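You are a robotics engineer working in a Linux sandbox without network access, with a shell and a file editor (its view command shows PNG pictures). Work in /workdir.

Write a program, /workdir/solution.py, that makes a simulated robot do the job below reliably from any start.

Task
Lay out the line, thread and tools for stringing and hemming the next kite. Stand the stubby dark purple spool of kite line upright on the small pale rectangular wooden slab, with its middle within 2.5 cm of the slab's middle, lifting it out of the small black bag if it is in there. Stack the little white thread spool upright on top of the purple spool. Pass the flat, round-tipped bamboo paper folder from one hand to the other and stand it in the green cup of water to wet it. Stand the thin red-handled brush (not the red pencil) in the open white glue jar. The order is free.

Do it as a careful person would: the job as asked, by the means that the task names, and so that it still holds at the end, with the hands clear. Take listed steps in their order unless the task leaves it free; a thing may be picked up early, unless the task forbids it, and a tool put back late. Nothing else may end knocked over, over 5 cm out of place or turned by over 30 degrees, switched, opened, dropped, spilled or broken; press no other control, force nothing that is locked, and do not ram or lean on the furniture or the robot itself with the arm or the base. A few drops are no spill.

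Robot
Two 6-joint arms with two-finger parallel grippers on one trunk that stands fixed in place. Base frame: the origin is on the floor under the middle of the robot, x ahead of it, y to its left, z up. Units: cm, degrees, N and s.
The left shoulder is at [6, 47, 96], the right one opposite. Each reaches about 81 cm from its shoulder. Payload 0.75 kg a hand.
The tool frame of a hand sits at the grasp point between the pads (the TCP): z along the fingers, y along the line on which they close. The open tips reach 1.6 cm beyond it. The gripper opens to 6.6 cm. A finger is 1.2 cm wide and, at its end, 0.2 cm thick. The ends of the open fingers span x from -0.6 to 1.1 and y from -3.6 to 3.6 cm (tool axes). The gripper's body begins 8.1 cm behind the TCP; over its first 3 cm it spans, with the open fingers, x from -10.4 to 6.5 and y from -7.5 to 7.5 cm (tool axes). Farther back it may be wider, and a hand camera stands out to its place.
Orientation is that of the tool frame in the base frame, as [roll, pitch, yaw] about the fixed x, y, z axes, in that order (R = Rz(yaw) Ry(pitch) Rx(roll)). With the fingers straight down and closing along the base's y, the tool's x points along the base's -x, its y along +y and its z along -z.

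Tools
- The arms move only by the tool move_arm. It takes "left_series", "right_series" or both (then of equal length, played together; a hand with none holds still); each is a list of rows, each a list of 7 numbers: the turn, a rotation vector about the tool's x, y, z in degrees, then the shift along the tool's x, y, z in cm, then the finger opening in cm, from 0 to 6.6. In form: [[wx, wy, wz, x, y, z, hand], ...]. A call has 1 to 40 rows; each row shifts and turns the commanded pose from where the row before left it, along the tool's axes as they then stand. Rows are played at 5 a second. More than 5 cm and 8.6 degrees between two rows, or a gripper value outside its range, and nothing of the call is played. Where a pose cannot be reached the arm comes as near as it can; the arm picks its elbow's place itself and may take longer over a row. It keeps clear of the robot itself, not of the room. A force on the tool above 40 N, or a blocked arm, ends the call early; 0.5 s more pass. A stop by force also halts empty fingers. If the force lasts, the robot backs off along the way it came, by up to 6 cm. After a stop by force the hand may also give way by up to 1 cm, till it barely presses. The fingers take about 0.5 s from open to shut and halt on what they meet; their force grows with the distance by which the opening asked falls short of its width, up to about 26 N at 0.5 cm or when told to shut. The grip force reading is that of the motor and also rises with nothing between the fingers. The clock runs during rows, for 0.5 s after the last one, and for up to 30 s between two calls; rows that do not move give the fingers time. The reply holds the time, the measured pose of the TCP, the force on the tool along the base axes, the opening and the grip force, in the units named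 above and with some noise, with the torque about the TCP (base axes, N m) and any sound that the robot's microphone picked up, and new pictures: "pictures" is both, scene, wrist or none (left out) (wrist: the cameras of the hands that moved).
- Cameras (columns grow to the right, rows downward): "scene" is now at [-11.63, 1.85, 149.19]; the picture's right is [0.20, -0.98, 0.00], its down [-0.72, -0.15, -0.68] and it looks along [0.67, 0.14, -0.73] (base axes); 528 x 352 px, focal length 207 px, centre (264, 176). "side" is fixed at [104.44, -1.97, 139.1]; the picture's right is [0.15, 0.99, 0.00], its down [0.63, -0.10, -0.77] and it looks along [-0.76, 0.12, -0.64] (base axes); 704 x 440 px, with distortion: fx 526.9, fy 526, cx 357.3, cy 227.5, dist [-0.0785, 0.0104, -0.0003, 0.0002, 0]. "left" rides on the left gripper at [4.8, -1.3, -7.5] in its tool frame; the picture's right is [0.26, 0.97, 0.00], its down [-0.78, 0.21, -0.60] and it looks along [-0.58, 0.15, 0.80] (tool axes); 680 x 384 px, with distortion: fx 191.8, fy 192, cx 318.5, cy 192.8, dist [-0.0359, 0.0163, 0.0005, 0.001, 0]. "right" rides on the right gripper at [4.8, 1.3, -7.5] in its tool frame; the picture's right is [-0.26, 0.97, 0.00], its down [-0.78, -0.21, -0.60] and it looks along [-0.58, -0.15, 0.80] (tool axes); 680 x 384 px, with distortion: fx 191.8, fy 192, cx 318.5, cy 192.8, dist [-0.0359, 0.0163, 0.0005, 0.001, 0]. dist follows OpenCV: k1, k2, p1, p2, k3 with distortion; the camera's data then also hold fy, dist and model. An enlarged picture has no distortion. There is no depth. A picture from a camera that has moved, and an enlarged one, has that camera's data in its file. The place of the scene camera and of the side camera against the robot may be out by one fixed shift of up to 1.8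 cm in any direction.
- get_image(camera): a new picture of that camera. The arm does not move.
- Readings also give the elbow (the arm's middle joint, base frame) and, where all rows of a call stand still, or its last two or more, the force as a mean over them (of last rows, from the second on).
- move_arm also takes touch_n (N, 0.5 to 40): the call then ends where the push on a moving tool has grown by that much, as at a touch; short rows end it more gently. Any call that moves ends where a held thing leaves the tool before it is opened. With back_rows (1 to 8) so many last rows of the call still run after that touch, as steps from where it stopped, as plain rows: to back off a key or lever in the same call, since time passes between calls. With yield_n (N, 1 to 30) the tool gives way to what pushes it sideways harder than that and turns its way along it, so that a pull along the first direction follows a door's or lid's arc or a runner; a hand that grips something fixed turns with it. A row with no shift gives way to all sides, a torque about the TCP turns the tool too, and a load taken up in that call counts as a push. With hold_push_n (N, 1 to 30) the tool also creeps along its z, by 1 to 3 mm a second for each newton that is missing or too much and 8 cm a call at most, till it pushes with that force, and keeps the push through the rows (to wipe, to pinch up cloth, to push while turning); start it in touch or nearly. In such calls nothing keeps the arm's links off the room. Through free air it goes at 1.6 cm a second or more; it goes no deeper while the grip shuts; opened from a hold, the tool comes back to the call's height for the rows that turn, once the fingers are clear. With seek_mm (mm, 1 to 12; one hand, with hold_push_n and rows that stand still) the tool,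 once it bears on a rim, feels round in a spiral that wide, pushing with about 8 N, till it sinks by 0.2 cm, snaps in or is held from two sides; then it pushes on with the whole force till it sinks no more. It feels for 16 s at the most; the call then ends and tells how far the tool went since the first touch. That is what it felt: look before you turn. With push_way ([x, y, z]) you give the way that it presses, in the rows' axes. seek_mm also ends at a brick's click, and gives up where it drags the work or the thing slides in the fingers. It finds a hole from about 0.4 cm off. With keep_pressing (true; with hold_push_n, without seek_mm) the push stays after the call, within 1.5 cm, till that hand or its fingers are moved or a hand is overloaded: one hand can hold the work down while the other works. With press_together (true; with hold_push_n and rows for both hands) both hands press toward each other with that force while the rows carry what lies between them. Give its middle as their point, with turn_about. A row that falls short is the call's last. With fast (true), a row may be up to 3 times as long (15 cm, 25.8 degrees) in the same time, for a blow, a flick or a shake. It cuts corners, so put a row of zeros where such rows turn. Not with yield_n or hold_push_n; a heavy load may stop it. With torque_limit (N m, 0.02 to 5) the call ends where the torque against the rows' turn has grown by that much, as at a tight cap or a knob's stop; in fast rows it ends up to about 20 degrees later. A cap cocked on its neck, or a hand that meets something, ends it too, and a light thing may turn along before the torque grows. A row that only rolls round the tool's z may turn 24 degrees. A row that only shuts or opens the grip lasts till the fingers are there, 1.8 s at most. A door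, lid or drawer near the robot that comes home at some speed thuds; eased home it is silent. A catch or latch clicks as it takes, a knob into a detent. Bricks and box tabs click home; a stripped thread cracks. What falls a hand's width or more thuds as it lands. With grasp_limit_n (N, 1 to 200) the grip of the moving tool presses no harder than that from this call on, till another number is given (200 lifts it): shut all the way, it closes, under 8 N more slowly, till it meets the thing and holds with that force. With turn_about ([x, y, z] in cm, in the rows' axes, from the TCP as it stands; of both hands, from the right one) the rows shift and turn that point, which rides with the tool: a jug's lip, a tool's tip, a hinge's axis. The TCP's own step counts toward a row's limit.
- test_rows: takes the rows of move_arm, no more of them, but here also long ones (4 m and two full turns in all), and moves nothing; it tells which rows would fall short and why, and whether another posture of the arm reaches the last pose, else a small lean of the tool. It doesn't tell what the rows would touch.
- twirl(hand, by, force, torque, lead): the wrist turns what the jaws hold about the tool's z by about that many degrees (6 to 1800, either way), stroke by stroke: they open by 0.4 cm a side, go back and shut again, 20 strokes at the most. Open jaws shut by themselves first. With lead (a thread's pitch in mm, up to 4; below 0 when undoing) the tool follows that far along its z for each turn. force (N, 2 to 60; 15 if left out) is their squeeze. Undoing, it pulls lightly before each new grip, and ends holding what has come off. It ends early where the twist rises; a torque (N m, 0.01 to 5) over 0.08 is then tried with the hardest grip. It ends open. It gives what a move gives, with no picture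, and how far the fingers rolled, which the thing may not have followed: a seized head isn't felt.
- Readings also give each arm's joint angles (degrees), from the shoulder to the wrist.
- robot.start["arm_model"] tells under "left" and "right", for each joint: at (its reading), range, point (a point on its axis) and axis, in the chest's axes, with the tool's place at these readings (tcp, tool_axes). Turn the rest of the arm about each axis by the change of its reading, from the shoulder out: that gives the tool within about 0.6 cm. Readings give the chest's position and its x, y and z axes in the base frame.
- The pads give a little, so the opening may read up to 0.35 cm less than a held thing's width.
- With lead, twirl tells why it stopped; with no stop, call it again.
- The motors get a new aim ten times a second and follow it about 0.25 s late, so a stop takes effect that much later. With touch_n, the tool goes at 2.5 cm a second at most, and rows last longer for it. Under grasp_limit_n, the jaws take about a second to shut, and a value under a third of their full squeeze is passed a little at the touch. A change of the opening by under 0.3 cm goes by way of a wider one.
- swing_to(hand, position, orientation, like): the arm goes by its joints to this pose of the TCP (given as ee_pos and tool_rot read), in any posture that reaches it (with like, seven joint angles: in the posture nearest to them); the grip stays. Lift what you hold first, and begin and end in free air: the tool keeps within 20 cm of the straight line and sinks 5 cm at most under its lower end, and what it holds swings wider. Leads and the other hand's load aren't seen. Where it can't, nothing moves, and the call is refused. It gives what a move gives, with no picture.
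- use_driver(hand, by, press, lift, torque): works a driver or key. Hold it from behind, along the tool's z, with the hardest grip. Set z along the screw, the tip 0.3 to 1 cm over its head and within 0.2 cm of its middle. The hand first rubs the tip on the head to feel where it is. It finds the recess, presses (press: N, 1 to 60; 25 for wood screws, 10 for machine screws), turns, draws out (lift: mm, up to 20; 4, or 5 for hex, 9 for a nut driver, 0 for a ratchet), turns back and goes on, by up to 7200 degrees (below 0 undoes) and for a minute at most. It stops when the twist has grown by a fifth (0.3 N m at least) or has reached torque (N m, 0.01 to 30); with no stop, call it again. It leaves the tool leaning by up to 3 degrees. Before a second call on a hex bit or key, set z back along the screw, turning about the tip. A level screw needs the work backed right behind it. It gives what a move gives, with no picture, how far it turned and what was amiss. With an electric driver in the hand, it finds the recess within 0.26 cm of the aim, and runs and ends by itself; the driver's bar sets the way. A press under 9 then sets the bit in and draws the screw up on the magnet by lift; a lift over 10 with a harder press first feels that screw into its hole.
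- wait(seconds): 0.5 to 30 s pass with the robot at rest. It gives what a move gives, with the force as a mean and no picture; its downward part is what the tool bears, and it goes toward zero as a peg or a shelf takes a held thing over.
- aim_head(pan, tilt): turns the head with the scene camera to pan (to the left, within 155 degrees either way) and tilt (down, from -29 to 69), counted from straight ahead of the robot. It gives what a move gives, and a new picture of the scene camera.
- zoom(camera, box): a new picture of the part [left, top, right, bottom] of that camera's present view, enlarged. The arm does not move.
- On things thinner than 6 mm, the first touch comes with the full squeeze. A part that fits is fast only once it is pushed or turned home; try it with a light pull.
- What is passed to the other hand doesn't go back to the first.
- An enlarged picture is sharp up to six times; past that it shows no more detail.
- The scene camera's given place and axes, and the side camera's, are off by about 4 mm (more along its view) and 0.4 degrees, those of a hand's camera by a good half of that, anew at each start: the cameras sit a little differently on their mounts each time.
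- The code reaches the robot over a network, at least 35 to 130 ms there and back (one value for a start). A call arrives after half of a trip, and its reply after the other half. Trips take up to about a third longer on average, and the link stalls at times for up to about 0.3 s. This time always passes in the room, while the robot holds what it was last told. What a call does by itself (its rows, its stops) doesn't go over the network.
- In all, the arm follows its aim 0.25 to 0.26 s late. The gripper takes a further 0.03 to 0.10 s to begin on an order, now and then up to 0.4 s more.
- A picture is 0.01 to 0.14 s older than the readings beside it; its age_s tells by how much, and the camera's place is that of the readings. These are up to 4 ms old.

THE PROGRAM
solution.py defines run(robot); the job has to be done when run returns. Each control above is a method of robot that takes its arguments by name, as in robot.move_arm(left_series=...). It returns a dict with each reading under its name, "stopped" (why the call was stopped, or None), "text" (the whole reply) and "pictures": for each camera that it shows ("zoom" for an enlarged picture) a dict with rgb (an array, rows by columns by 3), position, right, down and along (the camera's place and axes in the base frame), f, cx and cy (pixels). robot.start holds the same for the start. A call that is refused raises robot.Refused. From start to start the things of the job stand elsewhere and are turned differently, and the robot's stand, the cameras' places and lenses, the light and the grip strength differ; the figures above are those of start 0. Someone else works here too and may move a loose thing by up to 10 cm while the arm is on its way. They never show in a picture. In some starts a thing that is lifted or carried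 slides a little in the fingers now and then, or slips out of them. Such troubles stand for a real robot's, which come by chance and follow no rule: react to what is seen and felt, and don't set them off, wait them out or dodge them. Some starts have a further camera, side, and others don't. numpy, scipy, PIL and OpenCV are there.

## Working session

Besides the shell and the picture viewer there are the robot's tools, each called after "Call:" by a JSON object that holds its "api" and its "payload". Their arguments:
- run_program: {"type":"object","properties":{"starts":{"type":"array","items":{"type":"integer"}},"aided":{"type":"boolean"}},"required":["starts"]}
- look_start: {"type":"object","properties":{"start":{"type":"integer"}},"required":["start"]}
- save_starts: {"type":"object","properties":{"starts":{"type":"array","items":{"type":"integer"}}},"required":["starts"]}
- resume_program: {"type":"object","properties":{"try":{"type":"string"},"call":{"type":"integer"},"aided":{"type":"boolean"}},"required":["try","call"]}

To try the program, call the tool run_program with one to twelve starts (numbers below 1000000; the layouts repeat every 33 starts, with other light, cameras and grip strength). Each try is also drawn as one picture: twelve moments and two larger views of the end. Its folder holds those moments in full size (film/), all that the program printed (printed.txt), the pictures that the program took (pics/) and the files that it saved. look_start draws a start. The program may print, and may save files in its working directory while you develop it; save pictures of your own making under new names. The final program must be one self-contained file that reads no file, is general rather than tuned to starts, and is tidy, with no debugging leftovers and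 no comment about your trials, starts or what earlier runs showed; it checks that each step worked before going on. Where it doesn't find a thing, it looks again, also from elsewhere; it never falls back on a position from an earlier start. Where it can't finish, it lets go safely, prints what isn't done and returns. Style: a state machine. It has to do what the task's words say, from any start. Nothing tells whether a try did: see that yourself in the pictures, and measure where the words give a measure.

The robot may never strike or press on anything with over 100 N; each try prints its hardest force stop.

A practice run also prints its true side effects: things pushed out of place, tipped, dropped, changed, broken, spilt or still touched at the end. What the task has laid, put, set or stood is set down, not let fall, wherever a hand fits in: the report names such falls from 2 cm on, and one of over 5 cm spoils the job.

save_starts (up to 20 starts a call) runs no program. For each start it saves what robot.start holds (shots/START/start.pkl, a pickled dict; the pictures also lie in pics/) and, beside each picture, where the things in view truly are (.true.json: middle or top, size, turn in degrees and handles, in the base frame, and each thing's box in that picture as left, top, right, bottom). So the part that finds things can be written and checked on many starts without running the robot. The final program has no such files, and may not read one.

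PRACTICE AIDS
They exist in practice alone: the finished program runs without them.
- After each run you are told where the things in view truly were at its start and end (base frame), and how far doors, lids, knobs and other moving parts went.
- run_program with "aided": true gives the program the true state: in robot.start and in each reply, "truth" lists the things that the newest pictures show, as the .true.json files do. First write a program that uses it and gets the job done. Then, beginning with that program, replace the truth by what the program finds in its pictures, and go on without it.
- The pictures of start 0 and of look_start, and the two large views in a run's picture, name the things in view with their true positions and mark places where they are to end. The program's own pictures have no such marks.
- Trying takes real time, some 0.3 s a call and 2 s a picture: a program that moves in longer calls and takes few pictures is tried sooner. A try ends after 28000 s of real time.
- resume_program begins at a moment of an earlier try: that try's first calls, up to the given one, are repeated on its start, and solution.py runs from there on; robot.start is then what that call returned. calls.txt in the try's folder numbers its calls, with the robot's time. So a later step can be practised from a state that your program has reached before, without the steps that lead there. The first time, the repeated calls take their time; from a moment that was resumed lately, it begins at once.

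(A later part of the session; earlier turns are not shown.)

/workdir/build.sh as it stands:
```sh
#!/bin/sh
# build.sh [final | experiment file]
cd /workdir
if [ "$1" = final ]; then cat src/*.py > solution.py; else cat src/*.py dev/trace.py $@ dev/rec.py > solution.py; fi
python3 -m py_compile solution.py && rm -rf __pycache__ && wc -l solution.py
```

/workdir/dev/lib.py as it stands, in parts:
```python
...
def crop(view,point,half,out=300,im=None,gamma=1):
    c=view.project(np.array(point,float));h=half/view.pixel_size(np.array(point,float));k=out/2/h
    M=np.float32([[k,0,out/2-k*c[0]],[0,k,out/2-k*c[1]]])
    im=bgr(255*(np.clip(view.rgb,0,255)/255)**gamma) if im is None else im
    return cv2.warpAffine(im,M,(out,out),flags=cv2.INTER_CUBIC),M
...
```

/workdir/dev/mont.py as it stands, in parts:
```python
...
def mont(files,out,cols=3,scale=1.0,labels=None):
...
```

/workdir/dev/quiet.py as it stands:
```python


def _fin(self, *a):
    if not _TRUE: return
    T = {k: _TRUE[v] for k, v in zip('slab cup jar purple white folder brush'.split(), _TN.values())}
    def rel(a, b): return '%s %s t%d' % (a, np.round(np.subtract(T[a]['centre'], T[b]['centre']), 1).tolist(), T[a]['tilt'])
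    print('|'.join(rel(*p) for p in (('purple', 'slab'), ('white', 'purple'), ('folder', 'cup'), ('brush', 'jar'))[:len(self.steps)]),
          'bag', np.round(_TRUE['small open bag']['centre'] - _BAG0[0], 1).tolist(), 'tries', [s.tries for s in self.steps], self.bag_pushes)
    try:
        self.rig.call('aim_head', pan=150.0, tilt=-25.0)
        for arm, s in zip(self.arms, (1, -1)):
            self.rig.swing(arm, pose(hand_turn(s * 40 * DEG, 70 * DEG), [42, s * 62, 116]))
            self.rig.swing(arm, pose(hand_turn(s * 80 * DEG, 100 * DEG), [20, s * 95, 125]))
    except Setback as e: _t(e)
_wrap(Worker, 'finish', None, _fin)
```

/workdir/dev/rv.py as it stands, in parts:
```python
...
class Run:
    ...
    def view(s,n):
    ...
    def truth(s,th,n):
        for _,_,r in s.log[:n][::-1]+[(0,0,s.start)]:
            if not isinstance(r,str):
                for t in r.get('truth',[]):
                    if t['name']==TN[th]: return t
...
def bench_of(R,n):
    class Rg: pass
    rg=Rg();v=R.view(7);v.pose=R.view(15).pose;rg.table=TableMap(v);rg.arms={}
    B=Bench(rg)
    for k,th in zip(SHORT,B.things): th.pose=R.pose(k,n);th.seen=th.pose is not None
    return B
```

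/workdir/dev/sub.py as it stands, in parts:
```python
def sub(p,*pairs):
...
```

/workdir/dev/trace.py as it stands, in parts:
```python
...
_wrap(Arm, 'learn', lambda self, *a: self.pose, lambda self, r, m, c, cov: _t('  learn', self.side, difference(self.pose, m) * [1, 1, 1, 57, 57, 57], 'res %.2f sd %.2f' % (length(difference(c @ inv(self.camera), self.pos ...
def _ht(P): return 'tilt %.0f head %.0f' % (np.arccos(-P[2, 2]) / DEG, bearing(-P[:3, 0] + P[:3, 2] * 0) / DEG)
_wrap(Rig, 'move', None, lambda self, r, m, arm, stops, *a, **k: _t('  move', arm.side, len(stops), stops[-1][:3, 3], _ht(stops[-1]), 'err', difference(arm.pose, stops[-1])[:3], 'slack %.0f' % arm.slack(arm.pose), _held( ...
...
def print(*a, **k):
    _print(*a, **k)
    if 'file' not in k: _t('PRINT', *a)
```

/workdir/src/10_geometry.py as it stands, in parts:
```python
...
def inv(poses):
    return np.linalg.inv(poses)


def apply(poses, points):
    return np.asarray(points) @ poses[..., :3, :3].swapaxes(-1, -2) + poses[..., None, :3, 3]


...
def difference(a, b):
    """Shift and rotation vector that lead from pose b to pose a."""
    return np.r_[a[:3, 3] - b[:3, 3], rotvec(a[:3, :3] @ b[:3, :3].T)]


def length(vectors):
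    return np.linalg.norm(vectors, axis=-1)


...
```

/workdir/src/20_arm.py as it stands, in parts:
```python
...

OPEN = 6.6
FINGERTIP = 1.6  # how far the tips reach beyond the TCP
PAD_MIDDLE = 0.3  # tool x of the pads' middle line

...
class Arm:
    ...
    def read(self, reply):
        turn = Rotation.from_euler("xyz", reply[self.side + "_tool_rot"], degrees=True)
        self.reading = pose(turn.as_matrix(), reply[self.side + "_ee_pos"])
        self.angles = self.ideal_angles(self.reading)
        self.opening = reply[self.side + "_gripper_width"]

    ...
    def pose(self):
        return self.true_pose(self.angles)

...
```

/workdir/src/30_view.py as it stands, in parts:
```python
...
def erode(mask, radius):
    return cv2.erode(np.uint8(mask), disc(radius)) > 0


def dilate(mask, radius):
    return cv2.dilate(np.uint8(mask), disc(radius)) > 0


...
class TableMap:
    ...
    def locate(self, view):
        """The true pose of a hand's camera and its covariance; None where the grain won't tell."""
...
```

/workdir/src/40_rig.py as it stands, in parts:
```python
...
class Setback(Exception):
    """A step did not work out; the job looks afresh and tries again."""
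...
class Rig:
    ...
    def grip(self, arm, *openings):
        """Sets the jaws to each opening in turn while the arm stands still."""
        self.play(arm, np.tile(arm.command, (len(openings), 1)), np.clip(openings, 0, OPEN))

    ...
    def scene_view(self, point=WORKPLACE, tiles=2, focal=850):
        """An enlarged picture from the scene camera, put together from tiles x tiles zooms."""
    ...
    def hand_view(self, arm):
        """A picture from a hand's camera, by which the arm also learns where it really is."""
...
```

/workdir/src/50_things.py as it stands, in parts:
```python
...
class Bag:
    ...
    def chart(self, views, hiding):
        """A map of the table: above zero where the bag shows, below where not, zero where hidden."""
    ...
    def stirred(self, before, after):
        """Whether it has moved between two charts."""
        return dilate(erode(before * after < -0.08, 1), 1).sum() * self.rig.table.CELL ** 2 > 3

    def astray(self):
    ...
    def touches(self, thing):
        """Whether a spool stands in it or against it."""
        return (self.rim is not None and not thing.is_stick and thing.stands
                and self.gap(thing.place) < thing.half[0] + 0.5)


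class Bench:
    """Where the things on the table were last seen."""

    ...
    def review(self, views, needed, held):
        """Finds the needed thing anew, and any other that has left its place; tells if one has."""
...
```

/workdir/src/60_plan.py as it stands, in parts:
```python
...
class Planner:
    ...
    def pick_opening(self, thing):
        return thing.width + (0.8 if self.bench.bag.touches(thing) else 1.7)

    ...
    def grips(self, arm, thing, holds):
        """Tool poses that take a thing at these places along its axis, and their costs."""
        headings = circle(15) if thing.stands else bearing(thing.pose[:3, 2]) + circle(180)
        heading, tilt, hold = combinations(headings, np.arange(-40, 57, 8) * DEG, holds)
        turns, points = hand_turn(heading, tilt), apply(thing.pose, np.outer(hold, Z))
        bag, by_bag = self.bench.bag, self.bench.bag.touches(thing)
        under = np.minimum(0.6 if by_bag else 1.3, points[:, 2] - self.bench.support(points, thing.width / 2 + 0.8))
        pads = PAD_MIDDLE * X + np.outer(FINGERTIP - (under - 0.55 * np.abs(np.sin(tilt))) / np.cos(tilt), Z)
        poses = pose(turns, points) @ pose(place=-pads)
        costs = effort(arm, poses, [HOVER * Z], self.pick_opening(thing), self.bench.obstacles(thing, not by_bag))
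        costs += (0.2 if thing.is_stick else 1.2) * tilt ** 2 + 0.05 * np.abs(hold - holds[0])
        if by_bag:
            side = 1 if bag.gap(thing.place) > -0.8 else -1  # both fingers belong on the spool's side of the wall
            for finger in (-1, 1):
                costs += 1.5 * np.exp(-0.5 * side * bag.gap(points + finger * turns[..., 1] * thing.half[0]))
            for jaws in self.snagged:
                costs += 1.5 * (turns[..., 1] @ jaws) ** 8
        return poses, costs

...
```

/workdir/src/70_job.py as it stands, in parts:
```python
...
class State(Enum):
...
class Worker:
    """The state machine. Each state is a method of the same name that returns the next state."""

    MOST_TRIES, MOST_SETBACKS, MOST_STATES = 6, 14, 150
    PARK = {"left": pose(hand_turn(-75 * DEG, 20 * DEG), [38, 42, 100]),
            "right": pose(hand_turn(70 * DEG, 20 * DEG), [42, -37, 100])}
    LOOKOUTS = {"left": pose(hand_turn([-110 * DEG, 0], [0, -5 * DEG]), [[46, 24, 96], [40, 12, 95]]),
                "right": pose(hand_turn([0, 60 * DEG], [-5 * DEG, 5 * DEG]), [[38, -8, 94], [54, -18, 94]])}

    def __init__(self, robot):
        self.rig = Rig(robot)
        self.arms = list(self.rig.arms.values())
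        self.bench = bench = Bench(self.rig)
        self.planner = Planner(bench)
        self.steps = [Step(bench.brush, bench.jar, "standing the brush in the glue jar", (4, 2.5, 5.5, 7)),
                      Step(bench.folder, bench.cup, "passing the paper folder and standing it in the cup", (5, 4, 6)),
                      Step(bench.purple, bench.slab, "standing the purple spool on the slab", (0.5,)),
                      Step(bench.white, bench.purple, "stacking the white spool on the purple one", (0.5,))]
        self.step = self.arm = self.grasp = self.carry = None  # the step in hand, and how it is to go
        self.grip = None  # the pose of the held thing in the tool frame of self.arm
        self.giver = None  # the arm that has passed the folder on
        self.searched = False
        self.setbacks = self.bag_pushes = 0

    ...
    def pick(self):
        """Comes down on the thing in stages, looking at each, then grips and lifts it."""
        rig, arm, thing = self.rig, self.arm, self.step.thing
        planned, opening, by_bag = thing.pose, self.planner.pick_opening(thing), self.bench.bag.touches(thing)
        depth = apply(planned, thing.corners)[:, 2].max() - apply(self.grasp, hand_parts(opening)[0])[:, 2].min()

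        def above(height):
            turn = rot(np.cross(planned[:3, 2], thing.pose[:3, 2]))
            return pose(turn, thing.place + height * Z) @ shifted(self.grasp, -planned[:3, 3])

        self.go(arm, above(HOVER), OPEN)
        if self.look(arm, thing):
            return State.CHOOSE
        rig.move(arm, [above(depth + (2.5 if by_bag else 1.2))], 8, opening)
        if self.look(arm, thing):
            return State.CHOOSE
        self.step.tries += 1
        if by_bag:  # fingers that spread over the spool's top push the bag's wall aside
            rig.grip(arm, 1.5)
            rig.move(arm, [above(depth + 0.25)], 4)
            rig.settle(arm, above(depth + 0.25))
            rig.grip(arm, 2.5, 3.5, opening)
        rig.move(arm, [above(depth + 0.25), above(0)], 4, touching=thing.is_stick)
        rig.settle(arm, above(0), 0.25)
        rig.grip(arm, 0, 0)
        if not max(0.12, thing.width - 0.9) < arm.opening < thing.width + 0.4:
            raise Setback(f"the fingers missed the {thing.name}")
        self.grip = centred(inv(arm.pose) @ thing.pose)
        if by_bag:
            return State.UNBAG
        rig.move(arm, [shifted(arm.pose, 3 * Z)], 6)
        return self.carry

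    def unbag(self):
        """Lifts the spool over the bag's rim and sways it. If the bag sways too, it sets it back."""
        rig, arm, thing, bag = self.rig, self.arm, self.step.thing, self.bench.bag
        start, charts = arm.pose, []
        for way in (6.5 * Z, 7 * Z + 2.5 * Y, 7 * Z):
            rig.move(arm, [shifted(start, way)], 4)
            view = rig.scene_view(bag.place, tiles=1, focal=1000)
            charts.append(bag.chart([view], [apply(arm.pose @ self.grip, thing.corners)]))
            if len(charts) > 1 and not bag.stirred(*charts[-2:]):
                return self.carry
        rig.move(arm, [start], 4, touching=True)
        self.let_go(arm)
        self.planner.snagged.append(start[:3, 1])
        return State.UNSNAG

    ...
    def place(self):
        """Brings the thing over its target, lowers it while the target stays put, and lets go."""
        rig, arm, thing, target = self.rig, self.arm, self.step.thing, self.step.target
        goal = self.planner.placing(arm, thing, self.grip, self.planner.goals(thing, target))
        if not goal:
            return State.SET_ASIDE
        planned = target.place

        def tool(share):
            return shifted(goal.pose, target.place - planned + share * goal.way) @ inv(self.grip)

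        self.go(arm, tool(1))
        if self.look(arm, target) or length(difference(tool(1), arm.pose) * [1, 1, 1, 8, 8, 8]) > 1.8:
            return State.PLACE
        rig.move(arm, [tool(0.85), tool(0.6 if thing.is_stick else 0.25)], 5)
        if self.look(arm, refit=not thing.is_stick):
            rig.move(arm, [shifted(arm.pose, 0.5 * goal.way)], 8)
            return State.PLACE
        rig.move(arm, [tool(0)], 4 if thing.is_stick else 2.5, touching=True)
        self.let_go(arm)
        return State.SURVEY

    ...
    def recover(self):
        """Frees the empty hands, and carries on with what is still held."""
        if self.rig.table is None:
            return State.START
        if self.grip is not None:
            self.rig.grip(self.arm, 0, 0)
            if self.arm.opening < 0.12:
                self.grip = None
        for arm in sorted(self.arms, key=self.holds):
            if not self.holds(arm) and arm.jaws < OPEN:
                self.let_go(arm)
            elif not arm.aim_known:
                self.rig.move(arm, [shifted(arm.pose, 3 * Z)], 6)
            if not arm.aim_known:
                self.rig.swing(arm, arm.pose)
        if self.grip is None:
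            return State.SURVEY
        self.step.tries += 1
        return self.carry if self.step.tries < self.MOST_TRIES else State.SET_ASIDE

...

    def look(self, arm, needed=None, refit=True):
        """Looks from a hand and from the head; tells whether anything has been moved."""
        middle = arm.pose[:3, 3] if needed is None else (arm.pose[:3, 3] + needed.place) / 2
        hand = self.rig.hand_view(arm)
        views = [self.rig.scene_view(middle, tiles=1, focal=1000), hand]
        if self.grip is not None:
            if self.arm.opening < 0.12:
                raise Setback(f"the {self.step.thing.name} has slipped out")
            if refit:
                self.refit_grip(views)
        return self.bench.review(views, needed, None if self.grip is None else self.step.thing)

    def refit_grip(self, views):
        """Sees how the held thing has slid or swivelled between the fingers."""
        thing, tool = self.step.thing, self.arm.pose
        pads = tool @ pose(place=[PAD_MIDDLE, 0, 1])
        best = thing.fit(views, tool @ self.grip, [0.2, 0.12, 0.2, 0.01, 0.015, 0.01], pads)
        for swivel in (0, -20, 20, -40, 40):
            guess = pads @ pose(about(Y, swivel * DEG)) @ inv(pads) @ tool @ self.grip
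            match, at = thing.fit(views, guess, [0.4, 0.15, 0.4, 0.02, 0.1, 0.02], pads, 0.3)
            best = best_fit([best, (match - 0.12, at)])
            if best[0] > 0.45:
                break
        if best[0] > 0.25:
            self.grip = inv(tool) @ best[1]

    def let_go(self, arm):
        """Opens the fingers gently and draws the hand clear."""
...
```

```bash
cd /workdir; for s in 175 190 186 172 208 223; do echo == $s; grep -v learn runs/011_start$s/trace.txt | sed -n '/PICK/,$p' | grep -E '== (UN|RET)|STOP|SOUND|BAG|stirred|poke|  bag' | sed 's/err \[[^]]*\]//; s/ax\[0.00 0.00 1.00\]//; s/move right.*slack [0-9]*//; s/purple spool right cpu.*//' | cut -c1-100 | tr -s ' ' | paste -sd';'; done
```

```text
== 175
 35 BAG [ 0.40 -0.50 0.00]; 36 == UNBAG ; 40 stirred False 0.0 [ 0.50 -0.50 0.10]; 56 bag [ 53.69 -24.21 74.30] [ 0.64 -0.60 0.00]
== 190
 35 == UNBAG ; 36 HELD [ 0.05 -0.24 0.01] 1/1 BAG [-0.40 -0.10 2.80]; 38 HELD [ 0.10 -0.17 -0.04] 0/0 BAG [-0.30 2.20 3.50]; 39 stirred True 27.36 [-0.30 2.20 3.50]; 40 HELD [ 0.08 -0.28 -0.09] 0/0 BAG [-0.40 -0.10 3.40]; 41 stirred True 24.48 [-0.40 -0.10 3.40]; 42 HELD [ 0.12 -0.23 0.01] 0/0 BAG [-0.50 0.00 0.00]; 44 == UNSNAG ; 46 poke right 0.30 tilt 0 head 145; 48 BAG [-0.50 0.20 -0.20]; 50 BAG [-0.80 0.40 -0.40]; 57 bag [ 54.51 -21.50 74.30] [-1.30 0.58 0.00]; 70 == UNBAG ; 74 stirred False 0.0 [-0.80 0.50 -0.40]; 90 bag [ 54.64 -21.27 74.30] [-1.16 0.80 0.00]
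== 186
 37 == UNBAG ; 38 HELD [-0.15 -0.08 0.02] 2/1 BAG [-0.70 -1.10 3.10]; 40 HELD [-0.14 -0.13 -0.03] 0/0 BAG [-0.30 0.80 3.80]; 41 stirred True 10.08 [-0.30 0.60 3.70]; 42 HELD [-0.16 -0.10 -0.06] 1/1 BAG [-1.00 -2.00 3.20]; 43 stirred True 29.6 [-1.10 -2.00 3.20]; 44 HELD [-0.13 -0.14 0.05] 0/1 BAG [-0.60 -2.00 0.10]; 46 BAG [-0.60 -2.30 0.00]; 46 == UNSNAG ; 48 poke right 0.35 tilt nan head 119; 59 bag [ 56.13 -23.60 74.30] [-0.66 -2.38 0.00]; 71 == UNBAG ; 75 stirred False 0.0 [-0.80 -2.40 0.00]; 91 bag [ 55.99 -23.75 74.30] [-0.80 -2.54 0.00]; 91 == RETURN_BAG ; 91 poke left inf ; 91 poke right 0.63 tilt 10 head -108; 95 BAG [ 0.60 -0.20 0.00];103 bag [ 56.98 -21.43 74.30] [ 0.19 -0.22 0.00]
== 172
 34 BAG [-0.50 -0.50 -0.20]; 35 == UNBAG ; 36 HELD [-0.34 0.12 0.17] 2/1 BAG [-0.80 -1.00 -0.20]; 39 stirred False 0.0 [-0.80 -1.00 -0.20]; 55 bag [ 67.65 -14.97 74.30] [-1.26 -1.07 0.00]
== 208
 34 BAG [-0.70 -0.30 -0.10]; 35 == UNBAG ; 36 HELD [-0.86 0.01 0.01] 1/1 BAG [-2.30 3.10 3.70]; 38 HELD [-0.86 0.01 -0.03] 0/1 BAG [-2.10 5.60 4.70]; 39 stirred False 2.56 [-2.10 5.60 4.70]; 41 HELD [-0.86 0.18 -0.04] 0/1 BAG [-13.70 23.20 2.20]; 44 HELD [ 0.04 0.03 -0.09] 1/1 BAG [-13.70 24.00 0.70]; 47 HELD [ 0.05 -0.03 -0.14] 0/1 BAG [-13.80 24.20 0.50]; 49 BAG [-14.30 24.00 0.50]; 56 bag [38.07 1.71 74.30] [-15.31 25.89 0.00]; 56 == RETURN_BAG ; 56 poke left inf ; 56 poke right 1.53 tilt 10 head -74; 59 BAG [-14.80 23.60 0.00]; 61 BAG [ 0.80 -2.30 -0.10]; 62 BAG [ 0.60 -2.40 -0.30]; 69 bag [ 52.75 -25.13 74.30] [-0.62 -0.96 0.00]; 81 == UNBAG ; 85 stirred False 0.0 [ 0.40 -2.40 -0.40];101 bag [ 52.44 -25.06 74.30] [-0.94 -0.89 0.00]
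== 223
 35 == UNBAG ; 36 HELD [ 0.02 -0.01 -0.11] 1/1 BAG [ 0.10 -0.50 3.00]; 38 HELD [ 0.03 -0.02 -0.07] 0/1 BAG [0.10 2.00 3.50]; 39 stirred True 24.64 [0.10 2.00 3.50]; 40 HELD [ 0.06 -0.03 -0.05] 0/1 BAG [ 0.10 -0.40 3.50]; 41 stirred True 24.8 [ 0.10 -0.40 3.50]; 42 HELD [ 0.00 -0.03 0.03] 0/0 BAG [ 0.10 -0.30 0.00]; 44 == UNSNAG ; 46 poke right 0.30 tilt 0 head 145; 49 BAG [ 0.20 -0.90 0.10]; 58 bag [ 56.33 -22.01 74.30] [ 0.34 -1.05 0.00]; 70 == UNBAG ; 71 HELD [-0.10 -0.07 -0.05] 1/1 BAG [ 0.50 -1.30 -0.10]; 74 stirred False 0.0 [ 0.50 -1.30 -0.10]; 90 bag [ 56.37 -22.08 74.30] [ 0.38 -1.12 0.00]
```

```bash
cd /workdir; cat > /tmp/v.py <<'E'
exec(open('/workdir/dev/rv.py').read())
ims=[];rows=[]
for d in sorted(glob.glob('/workdir/runs/009*')+glob.glob('/workdir/runs/01[01]*')):
    R=Run(d.split('/')[-1]);B=bench_of(R,16);bag=B.bag;bag.locate([R.view(n) for n in (15,10,11)],[apply(B.purple.pose,B.purple.corners)])
    b0=np.array(R.truth('bag',16)['centre']);p0=np.array(R.truth('purple',16)['centre']);off=B.purple.place-p0
    gap=bag.gap(B.rig.table.points)
    for n in sorted(R.vinfo):
        dp=R.truth('purple',n)['centre']-p0
        if n>35 and R.log[n-1][0]=='zoom' and 5<dp[2]<9 and length(dp[:2])<6:
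            c=bag.chart([R.view(n)],[B.purple.corners+p0+dp+off]);db=R.truth('bag',n)['centre']-b0
            a=((c>0)&(gap<4)).sum()*.16;e=((c!=0)&(gap<0)).sum()*.16
            rows.append((db[2]>1,a/e,'%s/%d %.0f %.2f'%(R.name[1:3]+R.name[-3:],n,a,a/e)))
            if R.name[-3:]=='208' and n<45: ims.append(crop(R.view(n),bag.place,12,400,gamma=.7)[0])
for k in (0,1): print(k,'; '.join(r[2] for r in sorted(rows) if r[0]==k))
mont(ims,'/tmp/a.png',3)
E
python3 /tmp/v.py
```

```text
0 11175/40 14 0.71; 11175/38 23 0.81; 11186/73 87 0.91; 11186/75 80 0.93; 11223/74 108 0.93; 09134/38 123 0.94; 10142/56 40 0.95; 11223/72 125 0.95; 09150/38 129 0.96; 11190/72 122 0.96; 10140/43 98 0.97; 10151/46 119 1.00; 10143/42 116 1.00; 10157/115 122 1.01; 10147/41 109 1.01; 11190/74 118 1.02; 10148/43 99 1.03; 10138/41 115 1.04; 09156/39 104 1.05; 10154/41 72 1.05; 10141/41 131 1.05; 10149/43 94 1.06; 11172/39 97 1.09; 10153/55 112 1.15; 09139/62 105 1.54
1 09142/41 26 0.44; 11186/41 59 0.65; 11186/39 56 0.66; 09138/42 92 0.82; 11186/43 78 0.82; 09153/40 83 0.83; 11208/37 24 0.84; 11223/41 117 0.88; 09157/40 116 0.90; 11223/37 122 0.93; 11190/37 118 0.94; 11190/41 120 0.95; 11223/39 112 0.96; 11190/39 112 0.97; 11208/39 20 0.98
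```

View /tmp/a.png

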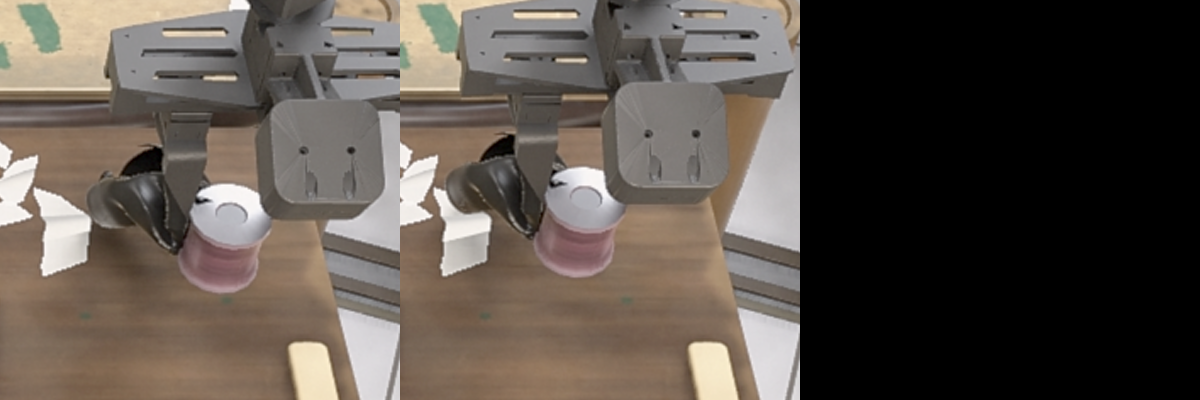

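```bash
cd /workdir; python3 - <<'E'
exec(open('dev/sub.py').read())
sub('src/50_things.py',
('''        return dilate(erode(before * after < -0.08, 1), 1).sum() * self.rig.table.CELL ** 2 > 3
''','''        near = self.gap(self.rig.table.points) < 7
        return dilate(erode(near & (before * after < -0.08), 1), 1).sum() > 4 + 0.025 * (near & (after > 0)).sum()
'''),
('''                and self.gap(thing.place) < thing.half[0] + 0.5)
''','''                and self.gap(thing.place) < thing.half[0] + 0.5)

    def holds(self, thing):
        return self.touches(thing) and self.gap(thing.place) < -0.8
'''))
sub('src/60_plan.py',
('''side = 1 if bag.gap(thing.place) > -0.8 else -1 ''','''side = -1 if bag.holds(thing) else 1 '''),
('''            for jaws in self.snagged:
''','''            costs += 0.6 * np.maximum(turns[:, 0, 0], 0)  # so that the hand's motor doesn't hide the bag
            for jaws in self.snagged:
'''))
sub('src/70_job.py',
('7 * Z + 2.5 * Y','7 * Z + 3.5 * Y'),
('''        rig, arm, thing = self.rig, self.arm, self.step.thing
        planned, opening, by_bag = thing.pose, self.planner.pick_opening(thing), self.bench.bag.touches(thing)
''','''        rig, arm, thing, bag = self.rig, self.arm, self.step.thing, self.bench.bag
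        planned, opening = thing.pose, self.planner.pick_opening(thing)
'''),
('(2.5 if by_bag else 1.2)','(2.5 if bag.touches(thing) else 1.2)'),
('''        if by_bag:  # fingers''','''        if bag.holds(thing):  # fingers'''),
('''            rig.grip(arm, 2.5, 3.5, opening)
''','''            rig.grip(arm, 2.5, 3.5, opening)
            self.look(arm, thing)
'''),
('''        if by_bag:
            return State.UNBAG''','''        if bag.touches(thing):
            return State.UNBAG'''),
('''        if self.look(arm, target) or length(difference(tool(1), arm.pose) * [1, 1, 1, 8, 8, 8]) > 1.8:
''','''        if self.look(arm, target):
'''),
(('    def look(self','    def refit_grip'),'''    def look(self, arm, needed=None, refit=True):
        """Looks from a hand and from the head; tells whether what has moved calls for a new plan."""
        middle = arm.pose[:3, 3] if needed is None else (arm.pose[:3, 3] + needed.place) / 2
        hand = self.rig.hand_view(arm)
        views = [self.rig.scene_view(middle, tiles=1, focal=1000), hand]
        held = None if self.grip is None else self.step.thing
        if held and self.arm.opening < EMPTY:
            raise Setback(f"the {held.name} has slipped out")
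        slid = bool(held and refit and self.refit_grip(views))
        moved = self.bench.review(views, needed, held) or slid
        self.new_plans += moved
        return moved and self.new_plans <= self.MOST_NEW_PLANS

'''),
('''        """Sees how the held thing has slid or swivelled between the fingers."""
        thing, tool = self.step.thing, self.arm.pose
''','''        """Sees how the held thing sits between the fingers; tells whether it has slid much."""
        thing, tool, before = self.step.thing, self.arm.pose, self.grip
'''),
('''            self.grip = inv(tool) @ best[1]
''','''            self.grip = inv(tool) @ best[1]
        return length(difference(self.grip, before) * [1, 1, 1, 8, 8, 8]) > 1.5
'''),
('MOST_TRIES, MOST_SETBACKS, MOST_STATES = 6, 14, 150','MOST_TRIES, MOST_NEW_PLANS, MOST_SETBACKS, MOST_STATES = 6, 5, 14, 200'),
('self.setbacks = self.bag_pushes = 0','self.new_plans = self.setbacks = self.bag_pushes = 0'),
('''        self.searched = False
        return State.CHOOSE''','''        self.searched, self.new_plans = False, 0
        return State.CHOOSE'''),
('max(0.12, thing.width - 0.9)','max(EMPTY, thing.width - 0.9)'),
('if self.arm.opening < 0.12:','if self.arm.opening < EMPTY:'))
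sub('src/20_arm.py',('OPEN = 6.6\n','OPEN = 6.6\nEMPTY = 0.12  # jaws that shut to less than this hold nothing\n'))
sub('dev/trace.py',('np.arccos(-P[2, 2])','np.arccos(min(1, -P[2, 2]))'))
E
./build.sh dev/quiet.py
```

```text
1728 solution.py
```

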